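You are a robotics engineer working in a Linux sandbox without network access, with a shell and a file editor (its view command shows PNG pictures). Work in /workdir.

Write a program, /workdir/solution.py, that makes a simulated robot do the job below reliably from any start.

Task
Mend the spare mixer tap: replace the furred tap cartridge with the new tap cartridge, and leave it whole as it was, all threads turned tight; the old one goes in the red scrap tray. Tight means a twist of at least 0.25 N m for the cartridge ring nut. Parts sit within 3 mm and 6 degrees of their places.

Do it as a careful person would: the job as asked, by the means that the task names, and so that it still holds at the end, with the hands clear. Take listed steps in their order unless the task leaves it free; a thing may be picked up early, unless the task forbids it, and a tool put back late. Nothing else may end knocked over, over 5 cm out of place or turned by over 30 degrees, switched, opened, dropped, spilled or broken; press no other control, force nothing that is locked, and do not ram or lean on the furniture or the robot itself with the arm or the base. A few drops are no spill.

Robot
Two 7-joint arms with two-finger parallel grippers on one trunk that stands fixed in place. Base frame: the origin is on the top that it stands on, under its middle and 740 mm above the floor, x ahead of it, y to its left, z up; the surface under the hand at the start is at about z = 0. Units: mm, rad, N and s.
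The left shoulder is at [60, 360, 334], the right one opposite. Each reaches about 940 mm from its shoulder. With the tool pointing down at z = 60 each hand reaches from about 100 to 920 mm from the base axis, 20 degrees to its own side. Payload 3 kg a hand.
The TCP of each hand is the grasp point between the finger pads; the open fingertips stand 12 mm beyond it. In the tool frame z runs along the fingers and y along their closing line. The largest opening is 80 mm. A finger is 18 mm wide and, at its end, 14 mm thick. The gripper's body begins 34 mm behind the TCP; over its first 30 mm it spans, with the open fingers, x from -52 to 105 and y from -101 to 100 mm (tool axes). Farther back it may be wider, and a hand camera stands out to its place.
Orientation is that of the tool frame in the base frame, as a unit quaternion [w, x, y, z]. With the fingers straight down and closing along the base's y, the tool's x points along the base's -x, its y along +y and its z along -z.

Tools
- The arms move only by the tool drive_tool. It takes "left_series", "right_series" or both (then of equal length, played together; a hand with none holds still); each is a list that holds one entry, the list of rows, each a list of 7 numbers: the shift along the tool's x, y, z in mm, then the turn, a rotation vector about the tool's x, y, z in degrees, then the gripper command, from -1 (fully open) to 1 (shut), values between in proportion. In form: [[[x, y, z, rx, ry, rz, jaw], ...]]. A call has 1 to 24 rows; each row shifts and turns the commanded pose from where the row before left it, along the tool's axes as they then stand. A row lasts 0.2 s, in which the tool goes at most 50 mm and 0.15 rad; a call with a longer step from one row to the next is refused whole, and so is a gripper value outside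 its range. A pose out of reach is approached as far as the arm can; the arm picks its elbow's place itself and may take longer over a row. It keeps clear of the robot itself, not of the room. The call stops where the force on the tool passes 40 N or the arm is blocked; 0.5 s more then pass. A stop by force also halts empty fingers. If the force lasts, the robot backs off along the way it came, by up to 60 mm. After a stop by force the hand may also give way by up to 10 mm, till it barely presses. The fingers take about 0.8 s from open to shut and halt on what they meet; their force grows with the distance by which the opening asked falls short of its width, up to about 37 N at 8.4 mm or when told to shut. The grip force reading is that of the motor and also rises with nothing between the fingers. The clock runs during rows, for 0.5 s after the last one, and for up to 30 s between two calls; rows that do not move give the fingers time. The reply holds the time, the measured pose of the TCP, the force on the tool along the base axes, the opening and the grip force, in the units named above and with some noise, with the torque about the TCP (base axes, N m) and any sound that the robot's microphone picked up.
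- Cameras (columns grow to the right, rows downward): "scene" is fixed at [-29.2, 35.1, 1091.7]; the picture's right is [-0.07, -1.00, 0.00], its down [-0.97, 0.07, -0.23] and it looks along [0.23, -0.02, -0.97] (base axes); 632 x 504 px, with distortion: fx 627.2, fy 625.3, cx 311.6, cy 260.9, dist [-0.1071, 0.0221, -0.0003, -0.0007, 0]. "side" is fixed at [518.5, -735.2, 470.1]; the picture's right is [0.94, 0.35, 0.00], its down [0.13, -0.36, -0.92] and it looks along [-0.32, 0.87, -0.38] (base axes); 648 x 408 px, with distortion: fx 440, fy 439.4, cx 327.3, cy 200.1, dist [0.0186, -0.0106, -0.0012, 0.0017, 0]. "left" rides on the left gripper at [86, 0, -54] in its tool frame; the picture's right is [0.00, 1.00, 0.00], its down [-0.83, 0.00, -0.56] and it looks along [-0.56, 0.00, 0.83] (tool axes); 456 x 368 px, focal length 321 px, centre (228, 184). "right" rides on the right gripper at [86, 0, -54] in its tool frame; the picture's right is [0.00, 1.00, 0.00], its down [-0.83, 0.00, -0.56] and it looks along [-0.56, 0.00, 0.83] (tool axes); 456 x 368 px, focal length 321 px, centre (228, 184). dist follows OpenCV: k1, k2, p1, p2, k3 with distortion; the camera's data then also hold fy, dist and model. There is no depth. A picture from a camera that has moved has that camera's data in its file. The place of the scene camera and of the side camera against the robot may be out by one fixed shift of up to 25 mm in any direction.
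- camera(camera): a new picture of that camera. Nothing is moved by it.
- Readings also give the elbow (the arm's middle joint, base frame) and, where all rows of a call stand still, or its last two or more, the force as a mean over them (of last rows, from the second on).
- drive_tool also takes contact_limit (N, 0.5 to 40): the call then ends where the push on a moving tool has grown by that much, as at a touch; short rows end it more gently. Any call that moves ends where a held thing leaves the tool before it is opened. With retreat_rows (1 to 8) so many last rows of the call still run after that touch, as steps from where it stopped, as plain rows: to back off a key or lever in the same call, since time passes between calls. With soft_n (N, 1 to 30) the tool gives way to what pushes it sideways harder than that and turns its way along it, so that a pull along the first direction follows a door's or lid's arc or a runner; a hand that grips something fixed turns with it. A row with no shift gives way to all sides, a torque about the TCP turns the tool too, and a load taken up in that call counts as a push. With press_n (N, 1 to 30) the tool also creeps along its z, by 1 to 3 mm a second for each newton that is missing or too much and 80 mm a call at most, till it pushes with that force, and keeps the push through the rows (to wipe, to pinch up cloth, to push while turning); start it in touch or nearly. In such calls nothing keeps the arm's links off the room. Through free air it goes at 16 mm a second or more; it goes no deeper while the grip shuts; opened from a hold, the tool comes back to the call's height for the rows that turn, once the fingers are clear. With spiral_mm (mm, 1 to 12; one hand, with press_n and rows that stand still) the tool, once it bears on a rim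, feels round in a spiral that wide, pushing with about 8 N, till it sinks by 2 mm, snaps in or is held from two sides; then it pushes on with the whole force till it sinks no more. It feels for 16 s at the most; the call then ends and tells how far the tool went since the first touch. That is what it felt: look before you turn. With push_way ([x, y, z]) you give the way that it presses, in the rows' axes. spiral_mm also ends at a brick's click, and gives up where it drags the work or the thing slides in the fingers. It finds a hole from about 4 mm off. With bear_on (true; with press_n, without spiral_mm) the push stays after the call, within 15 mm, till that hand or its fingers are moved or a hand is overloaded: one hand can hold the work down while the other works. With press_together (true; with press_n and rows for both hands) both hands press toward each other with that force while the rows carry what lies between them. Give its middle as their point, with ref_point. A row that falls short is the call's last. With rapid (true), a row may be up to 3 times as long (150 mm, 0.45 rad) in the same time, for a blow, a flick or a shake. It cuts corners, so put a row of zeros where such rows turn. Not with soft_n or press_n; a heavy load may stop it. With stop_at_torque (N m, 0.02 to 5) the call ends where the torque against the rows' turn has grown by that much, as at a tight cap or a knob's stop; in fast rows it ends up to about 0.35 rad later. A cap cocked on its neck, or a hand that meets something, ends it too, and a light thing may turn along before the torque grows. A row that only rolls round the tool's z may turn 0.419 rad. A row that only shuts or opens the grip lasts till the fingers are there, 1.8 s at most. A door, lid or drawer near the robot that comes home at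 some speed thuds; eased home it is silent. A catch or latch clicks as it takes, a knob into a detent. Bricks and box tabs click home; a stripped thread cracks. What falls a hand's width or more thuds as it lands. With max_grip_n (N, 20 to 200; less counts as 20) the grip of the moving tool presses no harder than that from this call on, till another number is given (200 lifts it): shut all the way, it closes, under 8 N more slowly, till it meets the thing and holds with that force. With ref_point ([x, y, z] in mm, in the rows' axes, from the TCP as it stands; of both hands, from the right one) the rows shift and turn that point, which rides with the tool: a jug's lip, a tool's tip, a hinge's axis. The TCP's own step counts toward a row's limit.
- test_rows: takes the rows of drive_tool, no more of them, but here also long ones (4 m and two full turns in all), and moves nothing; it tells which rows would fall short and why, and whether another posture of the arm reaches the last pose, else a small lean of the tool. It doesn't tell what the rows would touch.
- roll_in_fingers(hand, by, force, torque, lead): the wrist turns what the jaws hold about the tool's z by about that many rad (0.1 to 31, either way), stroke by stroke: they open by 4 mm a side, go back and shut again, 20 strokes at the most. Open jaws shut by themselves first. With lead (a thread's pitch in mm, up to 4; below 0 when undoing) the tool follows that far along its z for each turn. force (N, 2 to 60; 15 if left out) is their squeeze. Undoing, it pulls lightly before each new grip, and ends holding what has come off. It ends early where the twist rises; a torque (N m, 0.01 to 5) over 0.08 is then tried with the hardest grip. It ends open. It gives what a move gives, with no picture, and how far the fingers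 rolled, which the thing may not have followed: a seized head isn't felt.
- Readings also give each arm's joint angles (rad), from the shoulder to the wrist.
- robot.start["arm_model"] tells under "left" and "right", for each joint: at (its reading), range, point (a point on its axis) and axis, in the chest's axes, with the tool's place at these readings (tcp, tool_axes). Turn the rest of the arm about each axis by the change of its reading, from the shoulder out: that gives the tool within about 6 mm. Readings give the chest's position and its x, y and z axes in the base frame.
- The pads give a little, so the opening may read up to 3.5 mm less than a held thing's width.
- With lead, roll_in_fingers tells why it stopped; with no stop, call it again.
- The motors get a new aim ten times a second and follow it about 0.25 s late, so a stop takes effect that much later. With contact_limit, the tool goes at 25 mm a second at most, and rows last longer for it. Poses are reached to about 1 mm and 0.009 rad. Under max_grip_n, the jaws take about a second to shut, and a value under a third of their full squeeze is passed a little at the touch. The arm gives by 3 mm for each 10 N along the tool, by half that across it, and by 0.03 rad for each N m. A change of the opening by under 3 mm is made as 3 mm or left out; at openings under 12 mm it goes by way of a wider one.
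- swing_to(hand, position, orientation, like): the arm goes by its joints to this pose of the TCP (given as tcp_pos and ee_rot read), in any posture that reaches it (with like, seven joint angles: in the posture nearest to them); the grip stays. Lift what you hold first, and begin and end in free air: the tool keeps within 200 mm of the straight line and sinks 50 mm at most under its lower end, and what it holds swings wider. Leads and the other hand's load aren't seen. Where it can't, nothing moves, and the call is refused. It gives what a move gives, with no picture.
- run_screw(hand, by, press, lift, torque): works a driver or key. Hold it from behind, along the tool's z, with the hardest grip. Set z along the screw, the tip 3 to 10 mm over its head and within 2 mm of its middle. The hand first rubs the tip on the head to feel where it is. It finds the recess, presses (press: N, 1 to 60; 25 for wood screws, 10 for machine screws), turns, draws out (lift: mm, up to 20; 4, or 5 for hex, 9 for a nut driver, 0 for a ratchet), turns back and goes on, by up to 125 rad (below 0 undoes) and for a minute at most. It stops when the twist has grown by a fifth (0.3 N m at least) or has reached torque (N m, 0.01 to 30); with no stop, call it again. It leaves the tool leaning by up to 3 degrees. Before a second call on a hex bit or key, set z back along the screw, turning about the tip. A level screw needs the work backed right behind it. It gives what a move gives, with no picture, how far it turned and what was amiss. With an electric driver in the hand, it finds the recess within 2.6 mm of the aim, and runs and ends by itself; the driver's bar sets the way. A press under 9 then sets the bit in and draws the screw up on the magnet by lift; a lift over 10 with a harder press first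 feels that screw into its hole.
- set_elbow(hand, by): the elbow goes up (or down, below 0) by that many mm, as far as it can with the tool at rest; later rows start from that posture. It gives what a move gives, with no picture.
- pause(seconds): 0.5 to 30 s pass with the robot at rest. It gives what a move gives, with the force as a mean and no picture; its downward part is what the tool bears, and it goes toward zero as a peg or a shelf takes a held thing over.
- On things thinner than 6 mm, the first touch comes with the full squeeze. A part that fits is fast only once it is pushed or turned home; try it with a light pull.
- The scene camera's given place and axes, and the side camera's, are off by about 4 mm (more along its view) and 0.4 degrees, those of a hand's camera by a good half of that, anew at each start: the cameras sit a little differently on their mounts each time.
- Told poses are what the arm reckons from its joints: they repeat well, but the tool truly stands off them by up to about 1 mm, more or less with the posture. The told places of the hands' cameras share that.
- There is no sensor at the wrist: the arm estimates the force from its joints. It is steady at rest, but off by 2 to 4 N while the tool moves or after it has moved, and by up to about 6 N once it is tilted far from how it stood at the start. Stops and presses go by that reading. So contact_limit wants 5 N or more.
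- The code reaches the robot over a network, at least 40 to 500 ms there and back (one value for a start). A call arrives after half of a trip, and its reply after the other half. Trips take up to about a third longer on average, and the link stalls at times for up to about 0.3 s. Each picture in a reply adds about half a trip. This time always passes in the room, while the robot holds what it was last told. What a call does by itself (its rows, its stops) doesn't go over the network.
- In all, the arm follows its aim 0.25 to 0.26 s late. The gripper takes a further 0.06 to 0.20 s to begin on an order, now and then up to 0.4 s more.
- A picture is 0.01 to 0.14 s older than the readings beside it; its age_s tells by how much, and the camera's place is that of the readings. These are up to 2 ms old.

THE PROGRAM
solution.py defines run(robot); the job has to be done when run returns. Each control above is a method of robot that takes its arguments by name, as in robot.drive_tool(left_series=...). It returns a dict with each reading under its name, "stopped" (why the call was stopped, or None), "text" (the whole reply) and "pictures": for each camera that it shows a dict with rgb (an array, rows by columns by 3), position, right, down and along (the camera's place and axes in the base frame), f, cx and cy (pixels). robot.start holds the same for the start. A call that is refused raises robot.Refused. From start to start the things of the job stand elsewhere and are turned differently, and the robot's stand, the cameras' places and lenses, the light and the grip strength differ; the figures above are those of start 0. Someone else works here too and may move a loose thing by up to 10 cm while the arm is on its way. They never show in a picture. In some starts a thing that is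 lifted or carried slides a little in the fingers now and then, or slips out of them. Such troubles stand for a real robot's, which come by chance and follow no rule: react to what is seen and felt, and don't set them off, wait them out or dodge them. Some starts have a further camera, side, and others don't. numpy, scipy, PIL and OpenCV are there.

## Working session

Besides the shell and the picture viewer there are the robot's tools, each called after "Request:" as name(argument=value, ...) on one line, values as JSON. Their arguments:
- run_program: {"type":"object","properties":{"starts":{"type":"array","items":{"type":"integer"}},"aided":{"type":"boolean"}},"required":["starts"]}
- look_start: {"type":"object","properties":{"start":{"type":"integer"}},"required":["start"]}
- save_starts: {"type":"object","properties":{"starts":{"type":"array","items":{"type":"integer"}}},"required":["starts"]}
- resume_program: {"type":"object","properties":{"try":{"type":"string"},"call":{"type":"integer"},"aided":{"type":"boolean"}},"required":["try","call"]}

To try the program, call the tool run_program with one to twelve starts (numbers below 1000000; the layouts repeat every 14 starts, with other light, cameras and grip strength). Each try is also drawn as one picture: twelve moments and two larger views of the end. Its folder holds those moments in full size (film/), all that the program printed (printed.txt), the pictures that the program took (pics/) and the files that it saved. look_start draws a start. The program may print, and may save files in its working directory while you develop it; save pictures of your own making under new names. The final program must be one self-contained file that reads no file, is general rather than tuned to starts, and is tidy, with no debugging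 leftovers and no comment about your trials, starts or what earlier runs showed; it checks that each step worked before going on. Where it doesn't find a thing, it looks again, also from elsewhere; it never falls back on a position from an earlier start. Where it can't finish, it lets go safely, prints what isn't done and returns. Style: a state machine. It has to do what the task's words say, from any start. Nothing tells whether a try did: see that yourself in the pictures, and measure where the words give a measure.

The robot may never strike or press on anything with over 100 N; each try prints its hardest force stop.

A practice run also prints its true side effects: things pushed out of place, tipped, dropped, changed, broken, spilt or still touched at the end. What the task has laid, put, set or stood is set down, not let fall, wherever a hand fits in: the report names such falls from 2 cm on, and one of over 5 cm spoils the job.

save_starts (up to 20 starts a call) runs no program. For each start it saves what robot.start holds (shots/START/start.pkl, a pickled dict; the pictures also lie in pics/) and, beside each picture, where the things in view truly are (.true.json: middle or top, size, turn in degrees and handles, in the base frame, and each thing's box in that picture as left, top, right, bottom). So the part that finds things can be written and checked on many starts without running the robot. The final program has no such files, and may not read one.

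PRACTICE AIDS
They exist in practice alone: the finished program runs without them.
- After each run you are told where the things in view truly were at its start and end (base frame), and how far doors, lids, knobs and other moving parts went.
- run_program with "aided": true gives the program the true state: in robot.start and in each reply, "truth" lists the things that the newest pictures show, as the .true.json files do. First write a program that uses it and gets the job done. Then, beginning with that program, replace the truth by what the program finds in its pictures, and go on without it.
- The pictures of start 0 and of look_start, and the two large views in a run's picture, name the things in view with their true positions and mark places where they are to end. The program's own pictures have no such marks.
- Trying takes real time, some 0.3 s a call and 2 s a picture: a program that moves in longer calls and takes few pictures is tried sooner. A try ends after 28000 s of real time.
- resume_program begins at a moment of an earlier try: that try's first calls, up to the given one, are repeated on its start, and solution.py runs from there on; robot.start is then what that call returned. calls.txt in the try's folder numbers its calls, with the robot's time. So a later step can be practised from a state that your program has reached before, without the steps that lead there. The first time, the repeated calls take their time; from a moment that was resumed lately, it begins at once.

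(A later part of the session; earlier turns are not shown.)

```bash
cd /workdir; cat dev/src/e_motion.py
```

```text
# ------------------------------------------------------------------------------------ motion

LAYERS = np.linspace(0, 275, 16)        # whatever is large and has not been seen past counts as this high
STIFFNESS = 2.3                 # N for each mm that the hand is held back along its fingers
FINGERTIP = 12.3                # beyond the TCP
MAST = [((0, 0, 0), (0, 0, 60), 45), ((-60, 0, 92), (50, 0, 92), 33), ((-10, 0, 100), (-190, 0, 1000), 24)]
HAND = np.array([(x, y, z, 27) for x in (-24, 8) for y in (-76, -38, 0, 38, 76) for z in (-60, -85)]
                + [(86, 0, -54, 22), (55, 0, -72, 16), (-46, 0, -48, 8)]
                + [(0, 0, z, 54) for z in (-130, -175, -220)], float)      # balls: x, y, z, radius
TIP_CORNERS = np.array([(-9, FINGERTIP), (9, FINGERTIP)])               # x, z
BODY_CORNERS = np.array([(-52, -44.5), (96, -49), (-52, -130)])
FINGERS = np.array(list(product((-9.5, 0, 9.5), (-22, -12, -1.5, 1.5, 12, 22), np.arange(13, -35, -4.0))))  # from the pads
CAMERA, CAMERA_AIM = np.array([86.0, 0.0, -54.0]), np.array([-0.62, 0.0, 0.78])
NO_LOAD = np.zeros((0, 4))
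FOREARM = np.array([(0, 0, 56), (0, 78, 54), (75, 80, 45), (145, 50, 48), (215, 0, 58)], float)   # back, inward, radius


def hang(corners, pitch):
    """How far the lowest of these corners of the hand is under the TCP."""
    pitch = np.radians(pitch)
    return (np.stack([np.sin(pitch), np.cos(pitch)], axis=-1) @ corners.T).max(axis=-1)


def least_height(pitch):
    """How low over a level surface the TCP may go."""
    return max(hang(TIP_CORNERS, pitch), hang(BODY_CORNERS, pitch) + 3.5)


def block(place, height, radius, heading=0.0, half=(0.0, 0.0)):
    """An upright box with rounded corners; with no half length and half width, a cylinder."""
    return point(place, 0), level(heading + np.array([0.0, 90.0])), np.array(half, float), radius, height


class Room:
    """What the hands must keep clear of."""

    def __init__(self):
        self.to_wall = np.zeros(GRID.shape[:2])
        self.to_clutter = np.zeros((len(LAYERS), *GRID.shape[:2]))
        self.things = {}        # name: blocks
        self.arms = []

    def columns(self):
        return MAST + [(point(arm.shoulder, 0), point(arm.shoulder, z), radius)
                       for arm in self.arms for z, radius in ((70, 82), (334, 60))]

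    def map(self, overhead, close, small):
        """Map the large things and the walls. Space is free where a view shows the table through it."""
        def shows_table(view, z=0.0):
            return ndimage.binary_erosion(view.from_above(view.table, GRID + z * UP) > 0.5, iterations=1 + int(z / 100))

        def around(place, radius):
            return apart(GRID, place) < radius

        seen = np.any([shows_table(view) for view in overhead], axis=0)
        hidden = [(overhead[0].on_level(overhead[0].project(point(arm.shoulder, z)), 0), 110 + z / 6)
                  for arm in self.arms for z in range(0, 420, 30)]
        free = np.any([seen, GRID[..., 0] < 0] + [around(*patch) for patch in small + hidden], axis=0)
        solid = cv2.morphologyEx((~free).astype(np.uint8), cv2.MORPH_CLOSE, disc(3))
        large = cv2.dilate(cv2.morphologyEx(solid, cv2.MORPH_OPEN, disc(90 / CELL)), disc(44 / CELL)) & solid
        empty = [np.any([large == 0] + [shows_table(view, z) for view in overhead + close], axis=0) for z in LAYERS]
        self.to_clutter = ndimage.distance_transform_edt(empty, sampling=(LAYERS[1], CELL, CELL))

        for view in close:
            seen |= shows_table(view) & around(view.origin, 1.3 * view.origin[2])
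        inside = cv2.morphologyEx(seen.astype(np.uint8), cv2.MORPH_OPEN, disc(6)).astype(bool)
        for arm in self.arms:
            inside |= around(arm.shoulder, 170) | around(arm.home, 140)
        hull = cv2.convexHull(np.argwhere(inside)[:, ::-1].astype(np.int32))
        self.to_wall = ndimage.distance_transform_edt(cv2.fillConvexPoly(np.zeros_like(solid), hull, 1)) * CELL - 20

    def clearance(self, centres, radii, mover=None, ignore=()):
        """How far each of these balls is from the nearest obstacle, the table apart."""
        z = centres[..., 2]
        cells = np.array([z / LAYERS[1], *np.moveaxis((centres - GRID[0, 0])[..., :2] / CELL, -1, 0)])
        gap = np.hypot(ndimage.map_coordinates(self.to_clutter, cells, order=1, mode="nearest"),
                       np.maximum(z - LAYERS[-1], 0))
        gap = np.minimum(gap, ndimage.map_coordinates(self.to_wall, cells[1:], order=1, mode="nearest"))
        for name, blocks in self.things.items():
            for middle, axes, half, radius, height in () if name in ignore else blocks:
                aside = np.linalg.norm(np.maximum(abs((centres - middle) @ axes.T) - half, 0), axis=-1)
                gap = np.minimum(gap, np.hypot(np.maximum(aside - radius, 0), np.maximum(z - height, 0)))
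        limbs = [limb for arm in self.arms if arm is not mover and "arms" not in ignore for limb in arm.limbs()]
        for a, b, radius in self.columns() + limbs:
            gap = np.minimum(gap, distance_to_segment(centres, np.array(a, float), np.array(b, float)) - radius)
        return gap - radii


class Arm:
    """One arm: its reach, its way round obstacles, and the calls that move it."""

    UPPER, FORE, WRIST_BACK, WRIST_ASIDE = 326.6, 392.8, 207.0, 88.0
    SPAN = (196.0, 702.0)       # least and greatest distance from the shoulder to the wrist
    ROOMY, TIGHT = 16.0, 3.0    # the clearance wanted on the way, and the least at a grasp

    def __init__(self, robot, side, room):
        self.robot, self.side, self.room = robot, side, room
        self.reply = robot.start
        self.shoulder = np.array([60.0, 360.0 if side == "left" else -360.0, 334.0])
        self.twist_middle = 45.0 if side == "right" else -45.0
        self.pose = np.zeros(5)                     # the commanded pose
        self.pose = self.home = self.measured()
        self.way_back = None                        # where its sweep out of the way began
        self.opening = 80.0                         # the commanded opening
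        self.load = NO_LOAD                         # balls round the held part, in the tool's axes
        self.grip = 0.0                             # the opening at which that part is held
        self.latched = False                        # whether the last catch that it heard snapped in, or popped out
        self.barred = []                            # poses at which it has fallen short or met something
        self.mount = np.zeros(6)                    # the error of the hand camera's told place
        room.arms.append(self)

    # Readings.

    def call(self, control, **arguments):
        self.reply = getattr(self.robot, control)(**arguments)
        for sound in re.findall(r"\b(?:snap|pop)\b", self.reply["text"]):
            self.latched = sound == "snap"

    def read(self, name):
        return np.array(self.reply[f"{self.side}_{name}"], float)

    def tool(self):
        return Lie(self.read("tcp_pos"), Rotation.from_quat(np.roll(self.read("ee_rot"), -1)).as_matrix())

    def measured(self):
        pose = pose_of(self.read("tcp_pos"), self.tool().axes)
        pose[3] = self.pose[3] + wrap(pose[3] - self.pose[3])
        return pose

    def force(self):
        return self.read("mean force" if f"{self.side}_mean force" in self.reply else "wrist_force")

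    def look(self):
        return View(self.robot.camera(camera=self.side)["pictures"][self.side]).correct(self.mount)

    # The arm's shape, reckoned for the posture with the elbow up.

    def polar(self, pose):
        """Bearing and distance from the shoulder, height, twist of the wrist, and pitch."""
        away = pose[..., :3] - self.shoulder
        twist = wrap(pose[..., 3] - bearing(away) - self.twist_middle) + self.twist_middle
        return np.stack([bearing(away), np.hypot(away[..., 0], away[..., 1]), pose[..., 2], twist, pose[..., 4]], -1)

    def unpolar(self, polar):
        place = self.shoulder + level(polar[..., 0]) * polar[..., 1:2]
        return np.stack([place[..., 0], place[..., 1], polar[..., 2], polar[..., 0] + polar[..., 3], polar[..., 4]], -1)

    def joints(self, poses):
        """The elbow, the wrist, and the margin of reach at these poses."""
        fingers = tool_axes(poses)[..., 2]
        flange = poses[..., :3] - self.WRIST_BACK * fingers
        across = level(bearing(flange - self.shoulder) + 90)
        aside = unit(np.cross(fingers, across))
        wrist = flange - self.WRIST_ASIDE * aside
        span = np.linalg.norm(wrist - self.shoulder, axis=-1, keepdims=True)
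        toward = (wrist - self.shoulder) / span
        along = (self.UPPER ** 2 - self.FORE ** 2 + span ** 2) / (2 * span)
        upward = unit(UP - toward * toward[..., 2:])
        elbow = self.shoulder + along * toward + np.sqrt(np.maximum(self.UPPER ** 2 - along ** 2, 0)) * upward
        polar = self.polar(poses)
        forearm = unit(wrist - elbow)
        bend = np.degrees(np.arctan2((forearm * aside).sum(axis=-1), (forearm * fingers).sum(axis=-1)))
        skew = np.degrees(np.arcsin(abs((fingers * across).sum(axis=-1))))
        margins = [span[..., 0] - self.SPAN[0], self.SPAN[1] - span[..., 0],
                   1.5 * (bend + 19), 3 * (30 + np.clip(bend, 0, 45) / 3 - skew),
                   150 - abs(polar[..., 3] - self.twist_middle), 156 - abs(polar[..., 0])]
        return elbow, wrist, np.min(margins, axis=0)

    def posture(self, pose):
        """The joint angles of the posture with the elbow up, near enough to choose it by."""
        elbow, wrist, _ = self.joints(pose)
        turn = bearing(wrist - self.shoulder)
        upper, fore, fingers = (np.degrees(np.arctan2(limb @ level(turn), limb[2])) for limb in
                                (elbow - self.shoulder, wrist - elbow, tool_axes(pose)[:, 2]))
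        upper, fore, mirror = upper - 14.6, fore % 360 + 12.1, np.sign(self.twist_middle)
        twist = self.polar(pose)[3] + wrap(self.polar(pose)[0] - turn)
        return np.radians([mirror * turn, upper, 0, fore - upper, 0, wrap(fingers - fore), -mirror * twist])

    def limbs(self):
        elbow, wrist, _ = self.joints(self.pose)
        across, axes = level(self.polar(self.pose)[0] + 90), tool_axes(self.pose)
        palm = self.pose[:3] - 60 * axes[:, 2]
        return [(self.shoulder - 70 * across, self.shoulder + 70 * across, 52), (self.shoulder, elbow, 62),
                (elbow, wrist, 70), (wrist, palm, 70), (palm - 70 * axes[:, 1], palm + 70 * axes[:, 1], 60)]

    def clearance(self, poses, ignore=(), opening=None):
        """The clearance of the hand, its load and the forearm at each pose; below 0 if out of reach."""
        half = (self.opening if opening is None else opening) / 2
        fingers = [(0, sign * (half + out), z, radius) for sign in (-1, 1)
                   for out, z, radius in ((8, 2, 11), (11, -12, 13), (14, -26, 15))]
        balls = np.vstack([HAND, fingers, self.load])
        elbow, wrist, reach = self.joints(poses)
        centres = poses[..., None, :3] + balls[:, :3] @ np.swapaxes(tool_axes(poses), -1, -2)
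        inward = level(bearing(wrist - self.shoulder) + 2 * self.twist_middle)
        forearm = wrist[..., None, :] + FOREARM[:, :2] @ np.stack([unit(elbow - wrist), inward], axis=-2)
        gaps = self.room.clearance(np.concatenate([centres, forearm], axis=-2), np.r_[balls[:, 3], FOREARM[:, 2]],
                                   self, ignore)
        over_table = poses[..., 2] - hang(BODY_CORNERS, poses[..., 4])
        return np.where(reach < 0, reach - 100, np.minimum(gaps.min(axis=-1), over_table))

    # Planning.

    def cost(self, poses, back, ignore=(), opening=None):
        """What speaks against each pose, come to from so far back: little room, a folded arm, a twisted wrist."""
        way = np.stack([backed_off(poses, distance) for distance in np.linspace(0, back, 3 if back else 1)])
        room = self.clearance(way, ignore, opening).min(axis=0)
        strain = np.maximum(30 - self.joints(poses)[2], 0) + abs(self.polar(poses)[..., 3]) / 20
        for pose in self.barred:
            strain += 50 * (apart(poses, pose) + abs(wrap(poses[..., 3:] - pose[3:])).sum(axis=-1) < 70)
        return np.where(room > self.TIGHT, strain - np.minimum(room, 40) / 2 - np.minimum(room, 15) + 35, np.inf)

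    def routes(self, goal):
        """Free ways to the goal, the lowest first; each is a list of legs, each an array of poses."""
        a, b = self.polar(self.pose), self.polar(goal)
        ends = self.clearance(np.array([self.pose, goal]))
        wanted = min(self.ROOMY, ends.min() - 1)
        share = np.linspace(0, 1, 21)[:, None]
        early, late = np.clip(2.5 * share, 0, 1), np.clip(2.5 * share - 1.5, 0, 1)
        turns = [(share, share), (early, early), (late, late)] + [(early, late), (late, early)] * int(abs(a - b)[4] > 20)
        low, high = sorted((a[2], b[2]))
        heights = [None] + [high + rise for rise in (0, 25, 55, 90, 140, 200, 270, 340, -90, -180) if high + rise >= low]
        for height, bulge, turn in product(heights, (0, 60, -60, 140, -140), turns):
            across = a + (b - a) * np.hstack([share, share, share, *turn])
            across[:, 1] += bulge * np.sin(np.pi * share[:, 0])
            if height is not None:
                across[:, 2] = height
            legs = [np.linspace(a, across[0], 9), across, np.linspace(across[-1], b, 9)]
            legs = [self.unpolar(leg) for leg in legs if np.ptp(leg, axis=0).max() > 0.01]
            way = np.vstack([goal, *legs])
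            away = np.minimum(*(np.linalg.norm((way - end)[:, :3], axis=1) for end in (self.pose, goal)))
            if (self.clearance(way) >= np.maximum(wanted, np.minimum(away / 8 - 8, 7))).all():
                yield legs

    def series(self, poses, openings=None):
        poses = np.vstack([self.pose, poses])
        axes = tool_axes(poses)
        shifts = np.einsum("nij,ni->nj", axes[:-1], np.diff(poses[:, :3], axis=0))
        turns = Rotation.from_matrix(np.swapaxes(axes[:-1], 1, 2) @ axes[1:]).as_rotvec(degrees=True)
        grips = 1 - np.array(openings or [self.opening] * len(shifts)) / 40
        return {f"{self.side}_series": [np.c_[shifts, turns, grips].tolist()]}

    def can_follow(self, poses):
        return not self.robot.test_rows(**self.series(poses)).get(f"{self.side} hand would fall short")

    def can_turn(self, start, end):
        """Tell whether the hand, now above the start, could turn to its yaw, go down to it and turn on to the end."""
        above = raised(start, self.pose[2] - start[2])
        turn = self.polar(start)[3] - self.polar(self.pose)[3]
        return self.can_follow([*np.linspace(above - [0, 0, 0, turn, 0], above, 4), *np.linspace(start, end, 4)])

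    # Moving.

    def drive(self, poses, openings=None, **options):
        """Play these poses, one a row. Tells whether the call was stopped by a touch or a twist."""
        for first in range(0, len(poses), 24):
            batch = np.array(poses[first:first + 24])
            self.call("drive_tool", **self.series(batch, openings), **options)
            stopped, short = self.reply["stopped"], "as far as the arm can" in self.reply["text"]
            self.pose = batch[-1]
            if stopped or short:
                self.pose = raised(self.measured(), -self.force()[2] / STIFFNESS)
            if len(self.load) and self.read("opening") < self.grip - 3:
                raise Trouble("the part has slipped")
            if short or (stopped and (not options or "left the tool" in stopped)):
                self.barred.append(batch[-1])
                raise Trouble(f"the {self.side} arm was stopped: {stopped or 'out of reach'}")
            if stopped:
                return True
        return False

    def steps(self, leg, step):
        """The leg cut into rows."""
        leg = np.vstack([self.pose, leg])
        leg[:, 3] = np.unwrap(leg[:, 3], period=360)
        change = np.diff(leg, axis=0)
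        cost = np.maximum(np.linalg.norm(change[:, :3], axis=1) / step, np.hypot(change[:, 3], change[:, 4]) / 8)
        clock = np.r_[0, np.cumsum(cost + 1e-6)]
        ticks = np.linspace(0, clock[-1], int(np.ceil(clock[-1])) + 1)[1:]
        return np.stack([np.interp(ticks, clock, column) for column in leg.T], axis=1)

    def move(self, pose, step=20.0, rest=0, **options):
        """Go straight to the pose, and rest there for so many rows."""
        return self.drive([*self.steps([pose], step)] + [pose] * rest, **options)

    def travel(self, goal, then=()):
        """Go round the obstacles to the goal, if the arm can do that and then go on as told."""
        for _, legs in zip(range(5), self.routes(goal)):
            corners = [pose for leg in legs for pose in (leg[2::2] if len(leg) > 9 else leg[-1:])]
            if self.can_follow(corners + list(then) or [goal]):
                for leg in legs:
                    self.drive(self.steps(leg, 25.0 if len(self.load) else 40.0))
                return True
        return False

    def reach(self, poses, costs, back, onward=0.0):
        """Go and wait so far behind the best of these poses that the arm can go on to; return that pose."""
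        poses = [poses[index] for index in np.argsort(costs)[:20] if np.isfinite(costs[index])]
        for _ in range(3):
            for pose in poses:
                if self.travel(backed_off(pose, back), [raised(pose, onward)]):
                    self.raise_elbow()
                    self.settle()
                    return pose
            if not poses or not self.make_room():
                break
        return None

    def make_room(self):
        """If the hand is hemmed in, go to a pose close by from which it can rise more freely."""
        shifts, share = (0, -50, 50), np.linspace(0, 1, 8)[:, None, None]
        changes = np.array(list(product(shifts, shifts, (0, 50), (0, -30, 30), (0, -self.pose[4], -20))))
        poses = self.pose + changes
        way = self.clearance(self.pose + share * changes)
        above = self.clearance(poses + share * np.outer(np.maximum(320 - poses[:, 2], 0), [0, 0, 1, 0, 0]))
        gains = np.minimum(above.min(axis=0), 25) - np.linalg.norm(changes, axis=1) / 20
        gains[way.min(axis=0) < min(way[0, 0], self.ROOMY) - 2] = -np.inf
        for index in np.argsort(-gains)[:10]:
            if gains[index] > gains[0] and self.can_follow([poses[index]]):
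                self.move(poses[index], step=10)
                return True
        return False

    def settle(self, tolerance=1.1):
        """In free air: if the reckoned pose has drifted from the measured one, go to it anew."""
        goal = self.pose
        for _ in range(2):
            error = self.measured() - goal
            if np.linalg.norm(error[:3]) > tolerance or abs(wrap(error[3:])).max() > 0.9:
                self.pose = self.measured()
                self.move(goal, rest=1)

    def jaws(self, *openings):
        """Take the fingers through these openings, one a row, and return the opening that they reach."""
        openings = np.clip(openings + openings[-1:], 0, 80).tolist()
        self.opening = openings[-1]
        self.drive([self.pose] * len(openings), openings)
        return float(self.read("opening"))

    def lower(self, pose):
        """Go down to the pose, the last of the way slowly, and stop at a touch."""
        near = raised(pose, np.clip(self.pose[2] - pose[2], 0, 9))
        rows = [*self.steps([near], 4), *np.linspace(near, pose, 6)[1:], pose, pose]
        self.drive(rows, contact_limit=9)

    def press(self, force, depth):
        """Push straight down with up to this force, but no more than so deep, or till a catch snaps in."""
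        z = floor = self.measured()[2]
        while (push := self.force()[2]) < force - 2 and z > floor - depth and not self.latched:
            self.move(raised(self.pose, -min(0.7 * (force - push) + 1, 9) / STIFFNESS), step=2, rest=3)
            sunk, z = z - self.measured()[2], self.measured()[2]
            if sunk < 0.4 and self.force()[2] < push + 1:
                break
        self.ease()

    def ease(self):
        """Take the push off what the hand bears on, without pulling at it."""
        z = self.measured()[2]
        for _ in range(3):
            if self.force()[2] > 6 and self.measured()[2] < z + 1:
                self.move(raised(self.pose, (self.force()[2] - 3) / STIFFNESS / 1.5), step=4, rest=2)
        self.pose = raised(self.measured(), -max(self.force()[2], 0) / STIFFNESS / 1.5)

    def feel_in(self):
        """Bear on a rim and feel round in a spiral, till what the hand holds sinks home."""
        self.drive([self.pose] * 3, press_n=12, spiral_mm=4)
        self.pose = self.measured()

    def roll(self, **options):
        """Let the wrist screw on what the fingers hold. Tells whether the twist rose to the torque asked."""
        wrist = self.read("joint angles")[6]
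        self.call("roll_in_fingers", hand=self.side, **options)
        self.pose = self.pose - [0, 0, 0, np.sign(self.twist_middle) * np.degrees(self.read("joint angles")[6] - wrist), 0]
        self.pose, self.opening = self.measured(), float(self.read("opening"))
        return "torque asked" in (self.reply["stopped"] or "")

    def untwist(self):
        """In free air: get back into the usual posture, if the wrist has been wound out of it."""
        if abs(self.read("joint angles") - self.posture(self.pose)).max() > 0.8:
            self.swing(self.pose)

    def raise_elbow(self):
        rise = self.joints(self.pose)[0][2] - self.read("elbow")[2]
        if rise > 6:
            self.call("set_elbow", hand=self.side, by=float(rise + 10))

    def swing(self, pose):
        """Go to a pose in free air by the joints, into the posture with the elbow up."""
        turn = np.roll(Rotation.from_matrix(tool_axes(pose)).as_quat(), 1)
        try:
            self.call("swing_to", hand=self.side, position=pose[:3].tolist(), orientation=turn.tolist(),
                      like=self.posture(pose).tolist())
        except self.robot.Refused:
            return
        self.pose = pose
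        if self.reply["stopped"]:
            raise Stuck(f"the {self.side} arm has met something: {self.reply['stopped']}")

    def aloft(self, turn):
        """The high pose in which the arm points this way; behind the robot it stretches its elbow away."""
        distance = np.interp(np.abs(turn), (70, 110), (420, 490))
        return self.unpolar(np.stack(np.broadcast_arrays(turn, distance, 430.0, 0.0, 0.0), axis=-1))

    def sweep(self, turn):
        """Sweep round the shoulder till the arm points this way: slowly and by feel, as it may be unseen."""
        start = self.polar(self.pose)
        for end in np.linspace(start[0], turn, int(abs(turn - start[0]) // 50) + 2)[1:]:
            touched = self.drive(self.steps(self.aloft(np.linspace(self.polar(self.pose)[0], end, 9))[1:], 40.0),
                                 contact_limit=14)
            if touched:
                self.move(self.aloft(self.polar(self.pose)[0] - 8 * np.sign(turn - start[0])))
            self.swing(self.pose)
            if touched:
                return


class Hold(NamedTuple):
    """A part in the fingers, with its lie in the tool's axes."""
    part: Part
    lie: Lie

    @property
    def upright_pitch(self):
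        """The pitch at which the part would be upright."""
        return wrap(20 - np.degrees(np.arctan2(self.lie.axes[0, 2], -self.lie.axes[2, 2]))) - 20

    def pose_for(self, place, z, yaw, pitch=None):
        """The pose that has the part over the place, its lowest point at z; upright, if no pitch is given."""
        pose = pose_at(place, z, yaw, self.upright_pitch if pitch is None else pitch)
        lie = self.lie.out_of(Lie((0, 0, 0), tool_axes(pose)))
        pose[:3] -= point(lie.at(self.part.middle) if lie.tilt > 8 else lie.foot, self.part.lowest(lie))
        return pose

    def fall(self, pitch):
        """How far over a surface the part still is when the hand, at this pitch, can go no lower."""
        return max(least_height(pitch) - 1 - self.pose_for((0, 0), 0, 0, pitch)[2], 0)

    def best_pitch(self):
        """The pitch for putting the part down, and what speaks against it: it should come to stand, or rest on its side."""
        def cost(pitch):
            tilt = abs(pitch - self.upright_pitch)
            steady = tilt < self.part.tipping or abs(tilt - 90) < 3 and self.part is not NUT
            return (tilt + 1.5 * self.fall(pitch) if steady and self.fall(pitch) < 36 else 200 + tilt / 10), pitch

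        pitches = np.linspace(np.clip(self.upright_pitch, -91, 50), 0, 47 if abs(self.upright_pitch) > 20 else 3)
        return min(map(cost, pitches))[::-1]
```

```bash
cd /workdir; cat dev/src/a_head.py dev/src/b_view.py dev/src/c_survey.py
```

```text
"""Mend the spare mixer tap: change its cartridge and put the old one in the scrap tray.

The job is a state machine (class Job, at the end). Lengths are in mm and angles in degrees. A
hand's pose is the array [x, y, z, yaw, pitch]: yaw is the way its camera faces, and pitch swings
the fingertips from straight down toward that way, so the closing line always stays level.
"""
import re
from contextlib import suppress
from copy import copy
from enum import Enum, auto
from functools import cached_property
from itertools import count, product
from typing import NamedTuple

import cv2
import numpy as np
from scipy import ndimage, optimize
from scipy.spatial.transform import Rotation

UP = np.array([0.0, 0.0, 1.0])


class Trouble(Exception):
    """A step did not work out; the state machine may try it again."""


class Stuck(Exception):
    """The job cannot be finished."""


# ---------------------------------------------------------------------------------- geometry

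def wrap(angle):
    return (angle + 180.0) % 360.0 - 180.0


def unit(vector):
    return vector / np.linalg.norm(vector, axis=-1, keepdims=True)


def level(angle):
    """The level unit vector that points at this angle from the base's x axis."""
    angle = np.radians(angle)
    return np.stack([np.cos(angle), np.sin(angle), 0.0 * angle], axis=-1)


def bearing(vector):
    return np.degrees(np.arctan2(vector[..., 1], vector[..., 0]))


def point(place, z):
    return np.array([place[0], place[1], z], float)


def pose_at(place, z, yaw, pitch=0.0):
    return np.array([place[0], place[1], z, yaw, pitch], float)


def tool_axes(pose):
    """The tool's x, y and z axes, as columns, for one pose or an array of them."""
    ahead, pitch = level(pose[..., 3]), np.radians(pose[..., 4:5])
    x = -np.cos(pitch) * ahead - np.sin(pitch) * UP
    z = np.sin(pitch) * ahead - np.cos(pitch) * UP
    return np.stack([x, np.cross(z, x), z], axis=-1)


def pose_of(place, axes):
    """The pose of a tool with these axes, leaving out any slant of its closing line."""
    yaw = bearing(axes[:, 1]) - 90
    return np.r_[place, yaw, np.degrees(np.arctan2(axes[:, 2] @ level(yaw), -axes[2, 2]))]


def apart(a, b):
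    """The level distance between places."""
    return np.linalg.norm(a[..., :2] - b[..., :2], axis=-1)


def raised(pose, height):
    return pose + [0, 0, height, 0, 0]


def backed_off(pose, distance):
    """The pose moved back along its own fingers."""
    return pose - distance * tool_axes(pose)[..., 2] @ np.eye(3, 5)


def distance_to_segment(points, a, b):
    along = np.clip((points - a) @ (b - a) / max((b - a) @ (b - a), 1e-9), 0, 1)
    return np.linalg.norm(points - a - along[..., None] * (b - a), axis=-1)


# ---------------------------------------------------------------------------------- pictures

TABLE_TINT = np.array([-0.14, 0.0, -0.25])       # log red, green and blue less log green


class View:
    """One picture with the camera that took it."""

    def __init__(self, picture):
        self.rgb = np.ascontiguousarray(picture["rgb"][..., :3])
        self.told_origin = np.array(picture["position"], float)
        self.told_axes = unit(np.array([picture[k] for k in ("right", "down", "along")], float))
        self.focal = np.array([picture["f"], picture.get("fy", picture["f"])], float)
        self.centre = np.array([picture["cx"], picture["cy"]], float) - 0.5
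        self.lens = np.array(picture.get("dist", np.zeros(5)), float)
        self.origin, self.axes = self.told_origin, self.told_axes

    def correct(self, mount):
        """Apply the error of the camera's mount: a shift and a turn, in the camera's own axes."""
        self.origin = self.told_origin + mount[:3] @ self.told_axes
        self.axes = Rotation.from_rotvec(np.radians(mount[3:])).as_matrix() @ self.told_axes
        return self

    def project(self, points):
        """The pixels of these points; far outside the picture for those that it cannot show."""
        local = (points - self.origin) @ self.axes.T
        flat = local[..., :2] / np.maximum(local[..., 2:], 1e-3)
        square = np.minimum((flat ** 2).sum(axis=-1, keepdims=True), 2.0)
        return flat * (1 + self.lens[0] * square + self.lens[1] * square ** 2) * self.focal + self.centre

    def on_level(self, pixels, z):
        """The points at height z that these pixels show."""
        seen = flat = (np.asarray(pixels, float) - self.centre) / self.focal
        for _ in range(5):
            square = (flat ** 2).sum(axis=-1, keepdims=True)
            flat = seen / (1 + self.lens[0] * square + self.lens[1] * square ** 2)
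        rays = flat @ self.axes[:2] + self.axes[2]
        return self.origin + rays * (z - self.origin[2]) / np.minimum(rays[..., 2:], -1e-3)

    def from_above(self, image, points):
        """An image of this view, redrawn on a grid of points; zero where it shows nothing."""
        pixels = np.clip(self.project(points), -10, 5000).astype(np.float32)
        return cv2.remap(image.astype(np.float32), pixels, None, cv2.INTER_LINEAR)

    @cached_property
    def logs(self):
        """Log red, green and blue, with the colour cast taken out by the table's known green."""
        logs = np.log(cv2.GaussianBlur(self.rgb.astype(np.float32), (0, 0), 0.7) + 12)
        tint = logs - logs[..., 1:2]
        green = (tint[..., 0] < -0.02) & (tint[..., 2] < -0.05) & (tint @ [0.65, 0, 0.35] < -0.09)
        if green.mean() > 0.05:
            logs -= np.clip(np.median(tint[green], axis=0) - TABLE_TINT, -0.15, 0.15).astype(np.float32)
        return logs

    @cached_property
    def blue(self):
        r, g, b = cv2.split(self.logs)
        return np.clip(np.minimum((b - g) / 0.2, (b - r - 0.12) / 0.3), 0, 1)

    @cached_property
    def red(self):
        r, g, b = cv2.split(self.logs)
        return (r - g > 0.45) & (g - b < 0.6 * (r - g))

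    @cached_property
    def table(self):
        r, g, b = cv2.split(self.logs)
        return (g - 0.65 * r - 0.35 * b > 0.08) & (g > r + 0.01) & (g > b)

    @cached_property
    def edges(self):
        """Each pixel's edge, fine and blurred: its strength times the phasor of twice its direction."""
        image = cv2.GaussianBlur(np.sqrt(self.rgb.astype(np.float32) + 6), (0, 0), 0.8)
        slope = (cv2.Scharr(image, -1, 1, 0) + 1j * cv2.Scharr(image, -1, 0, 1)) / 32
        phasor = (slope ** 2).mean(axis=2)
        strength = np.sqrt(abs(phasor)) + 1e-6
        phasor /= strength * (ndimage.maximum_filter(strength, 5) + 2.5 * np.median(strength) + 0.02)
        return [ndimage.gaussian_filter(phasor, blur) for blur in (0.0, 1.8)]

    def without(self, points):
        """This view with its edges wiped out round these points."""
        view, kept = copy(self), np.ones(self.rgb.shape[:2], np.float32)
        for pixel in np.rint(self.project(points)).astype(int).tolist():
            cv2.circle(kept, pixel, 4, 0, -1)
        view.edges = [edges * kept for edges in self.edges]
        return view


def blobs(mask):
    """The connected patches of a mask, each as an array of (column, row) pairs."""
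    labels, _ = ndimage.label(mask, np.ones((3, 3)))
    return [np.argwhere(labels[box] == n + 1)[:, ::-1] + [box[1].start, box[0].start]
            for n, box in enumerate(ndimage.find_objects(labels))]


def disc(radius):
    return cv2.getStructuringElement(cv2.MORPH_ELLIPSE, (2 * round(radius) + 1,) * 2)


# ------------------------------------------------------------------------- the table from afar

CELL = 4.0
GRID = np.dstack([*np.meshgrid(np.arange(-100, 900, CELL), np.arange(-850, 850, CELL), indexing="ij"),
                  np.zeros((250, 425))])
PLATE, PLINTH, TRAY = (80, 60), (50, 42), (65, 50)       # half lengths and half widths
TRAY_FLOOR, TRAY_RIM = 4.0, 25.0


def spot_tap(view):
    """The middle of the tap's dark plate with the white plinth on it, or None."""
    points = GRID + 10 * UP
    table = view.from_above(view.table, points)
    grey = view.from_above(~view.table & ~view.red, points)
    light = view.from_above(view.logs.mean(axis=2), points)
    x, y = np.meshgrid(*[np.arange(-32, 33) * CELL] * 2, indexing="ij")
    best = np.zeros(table.shape)
    for angle in range(0, 180, 10):
        cos, sin, _ = level(angle)

        def box(half, margin):
            return (abs(x * cos + y * sin) < half[0] + margin) & (abs(y * cos - x * sin) < half[1] + margin)

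        def mean(image, area):
            return cv2.filter2D(image, -1, (area / area.sum()).astype(np.float32))

        contrast = mean(light, box(PLINTH, -3) & ~box(PLINTH, -14)) - mean(light, box(PLATE, -3) & ~box(PLINTH, 4))
        score = mean(grey, box(PLATE, -3)) ** 3 * mean(table, box(PLATE, 18) & ~box(PLATE, 6))
        best = np.maximum(best, score * np.clip(contrast / 0.3, 0, 1))
    return GRID[np.unravel_index(best.argmax(), best.shape)] if best.max() > 0.3 else None


def spot_tray(view):
    """The tray's middle, the way its long side runs, and whether all of it shows; or None."""
    points = GRID + 0.8 * TRAY_RIM * UP
    table = view.from_above(view.table, points) > 0.5
    found = []
    for cells in blobs(view.from_above(view.red, points) > 0.5):
        outline = GRID[cells[:, 1], cells[:, 0], :2].astype(np.float32)
        middle, size, angle = cv2.minAreaRect(outline)
        patch = np.zeros(table.shape, np.uint8)
        cv2.fillConvexPoly(patch, cv2.convexHull(cells.astype(np.int32)), 1)
        border = cv2.dilate(patch, disc(4)) > cv2.dilate(patch, disc(2))
        misfit = abs(max(size) - 2 * TRAY[0]) + abs(min(size) - 2 * TRAY[1])
        if min(size) > 40 and max(size) < 175 and table[border].mean() > 0.4:
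            found.append((misfit, point(middle, 0), angle + 90 * (size[1] > size[0])))
    if not found:
        return None
    misfit, middle, angle = min(found, key=lambda item: item[0])
    return middle, angle, misfit < 25


def spot_tray_floor(view, near):
    """A place that surely lies well inside the tray, even if only a piece of the tray shows; or None."""
    distance = apart(GRID, near)
    patches = blobs((view.from_above(view.red, GRID + 0.7 * TRAY_RIM * UP) > 0.5) & (distance < 200))
    if not patches:
        return None
    hull = cv2.convexHull(np.vstack([cells for cells in patches if len(cells) > max(map(len, patches)) / 5]))
    depth = CELL * ndimage.distance_transform_edt(cv2.fillConvexPoly(np.zeros(distance.shape, np.uint8), hull, 1))
    best = np.unravel_index((np.minimum(depth, 48) - distance / 8).argmax(), depth.shape)
    return GRID[best] if depth[best] > 36 else None


def spot_blue(view):
    """Where the blue body of the new cartridge shows, or None."""
    points = GRID + 22 * UP
    blue, table = view.from_above(view.blue, points), view.from_above(view.table, points)
    around = cv2.filter2D(table, -1, disc(12) / disc(12).sum())
    amount = cv2.filter2D(blue, -1, disc(6).astype(np.float32)) * CELL ** 2
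    off_mast = apart(GRID, np.zeros(2)) > 85
    score = cv2.GaussianBlur(amount * around * off_mast, (0, 0), 2)
    return GRID[np.unravel_index(score.argmax(), score.shape)] if score.max() > 70 else None


def spot_loose(view, near, span):
    """Places within the span where something small lies on the table, the likeliest first."""
    points = GRID + 15 * UP
    table, other = view.from_above(view.table, points), view.from_above(~view.table, points)
    ring = disc(16) - np.pad(disc(10), 6)
    inner, around, shown = (cv2.filter2D(image, -1, area / area.sum())
                            for image, area in ((other, disc(4)), (table, ring), (table + other, ring)))
    distance = apart(GRID, near)
    score = cv2.GaussianBlur(inner * around / np.maximum(shown, 0.3), (0, 0), 1.2)
    peaks = (score == ndimage.maximum_filter(score, 9)) & (score > 0.25) & (distance < span)
    return GRID[peaks][np.argsort((distance / span / 3 - score)[peaks])]
```

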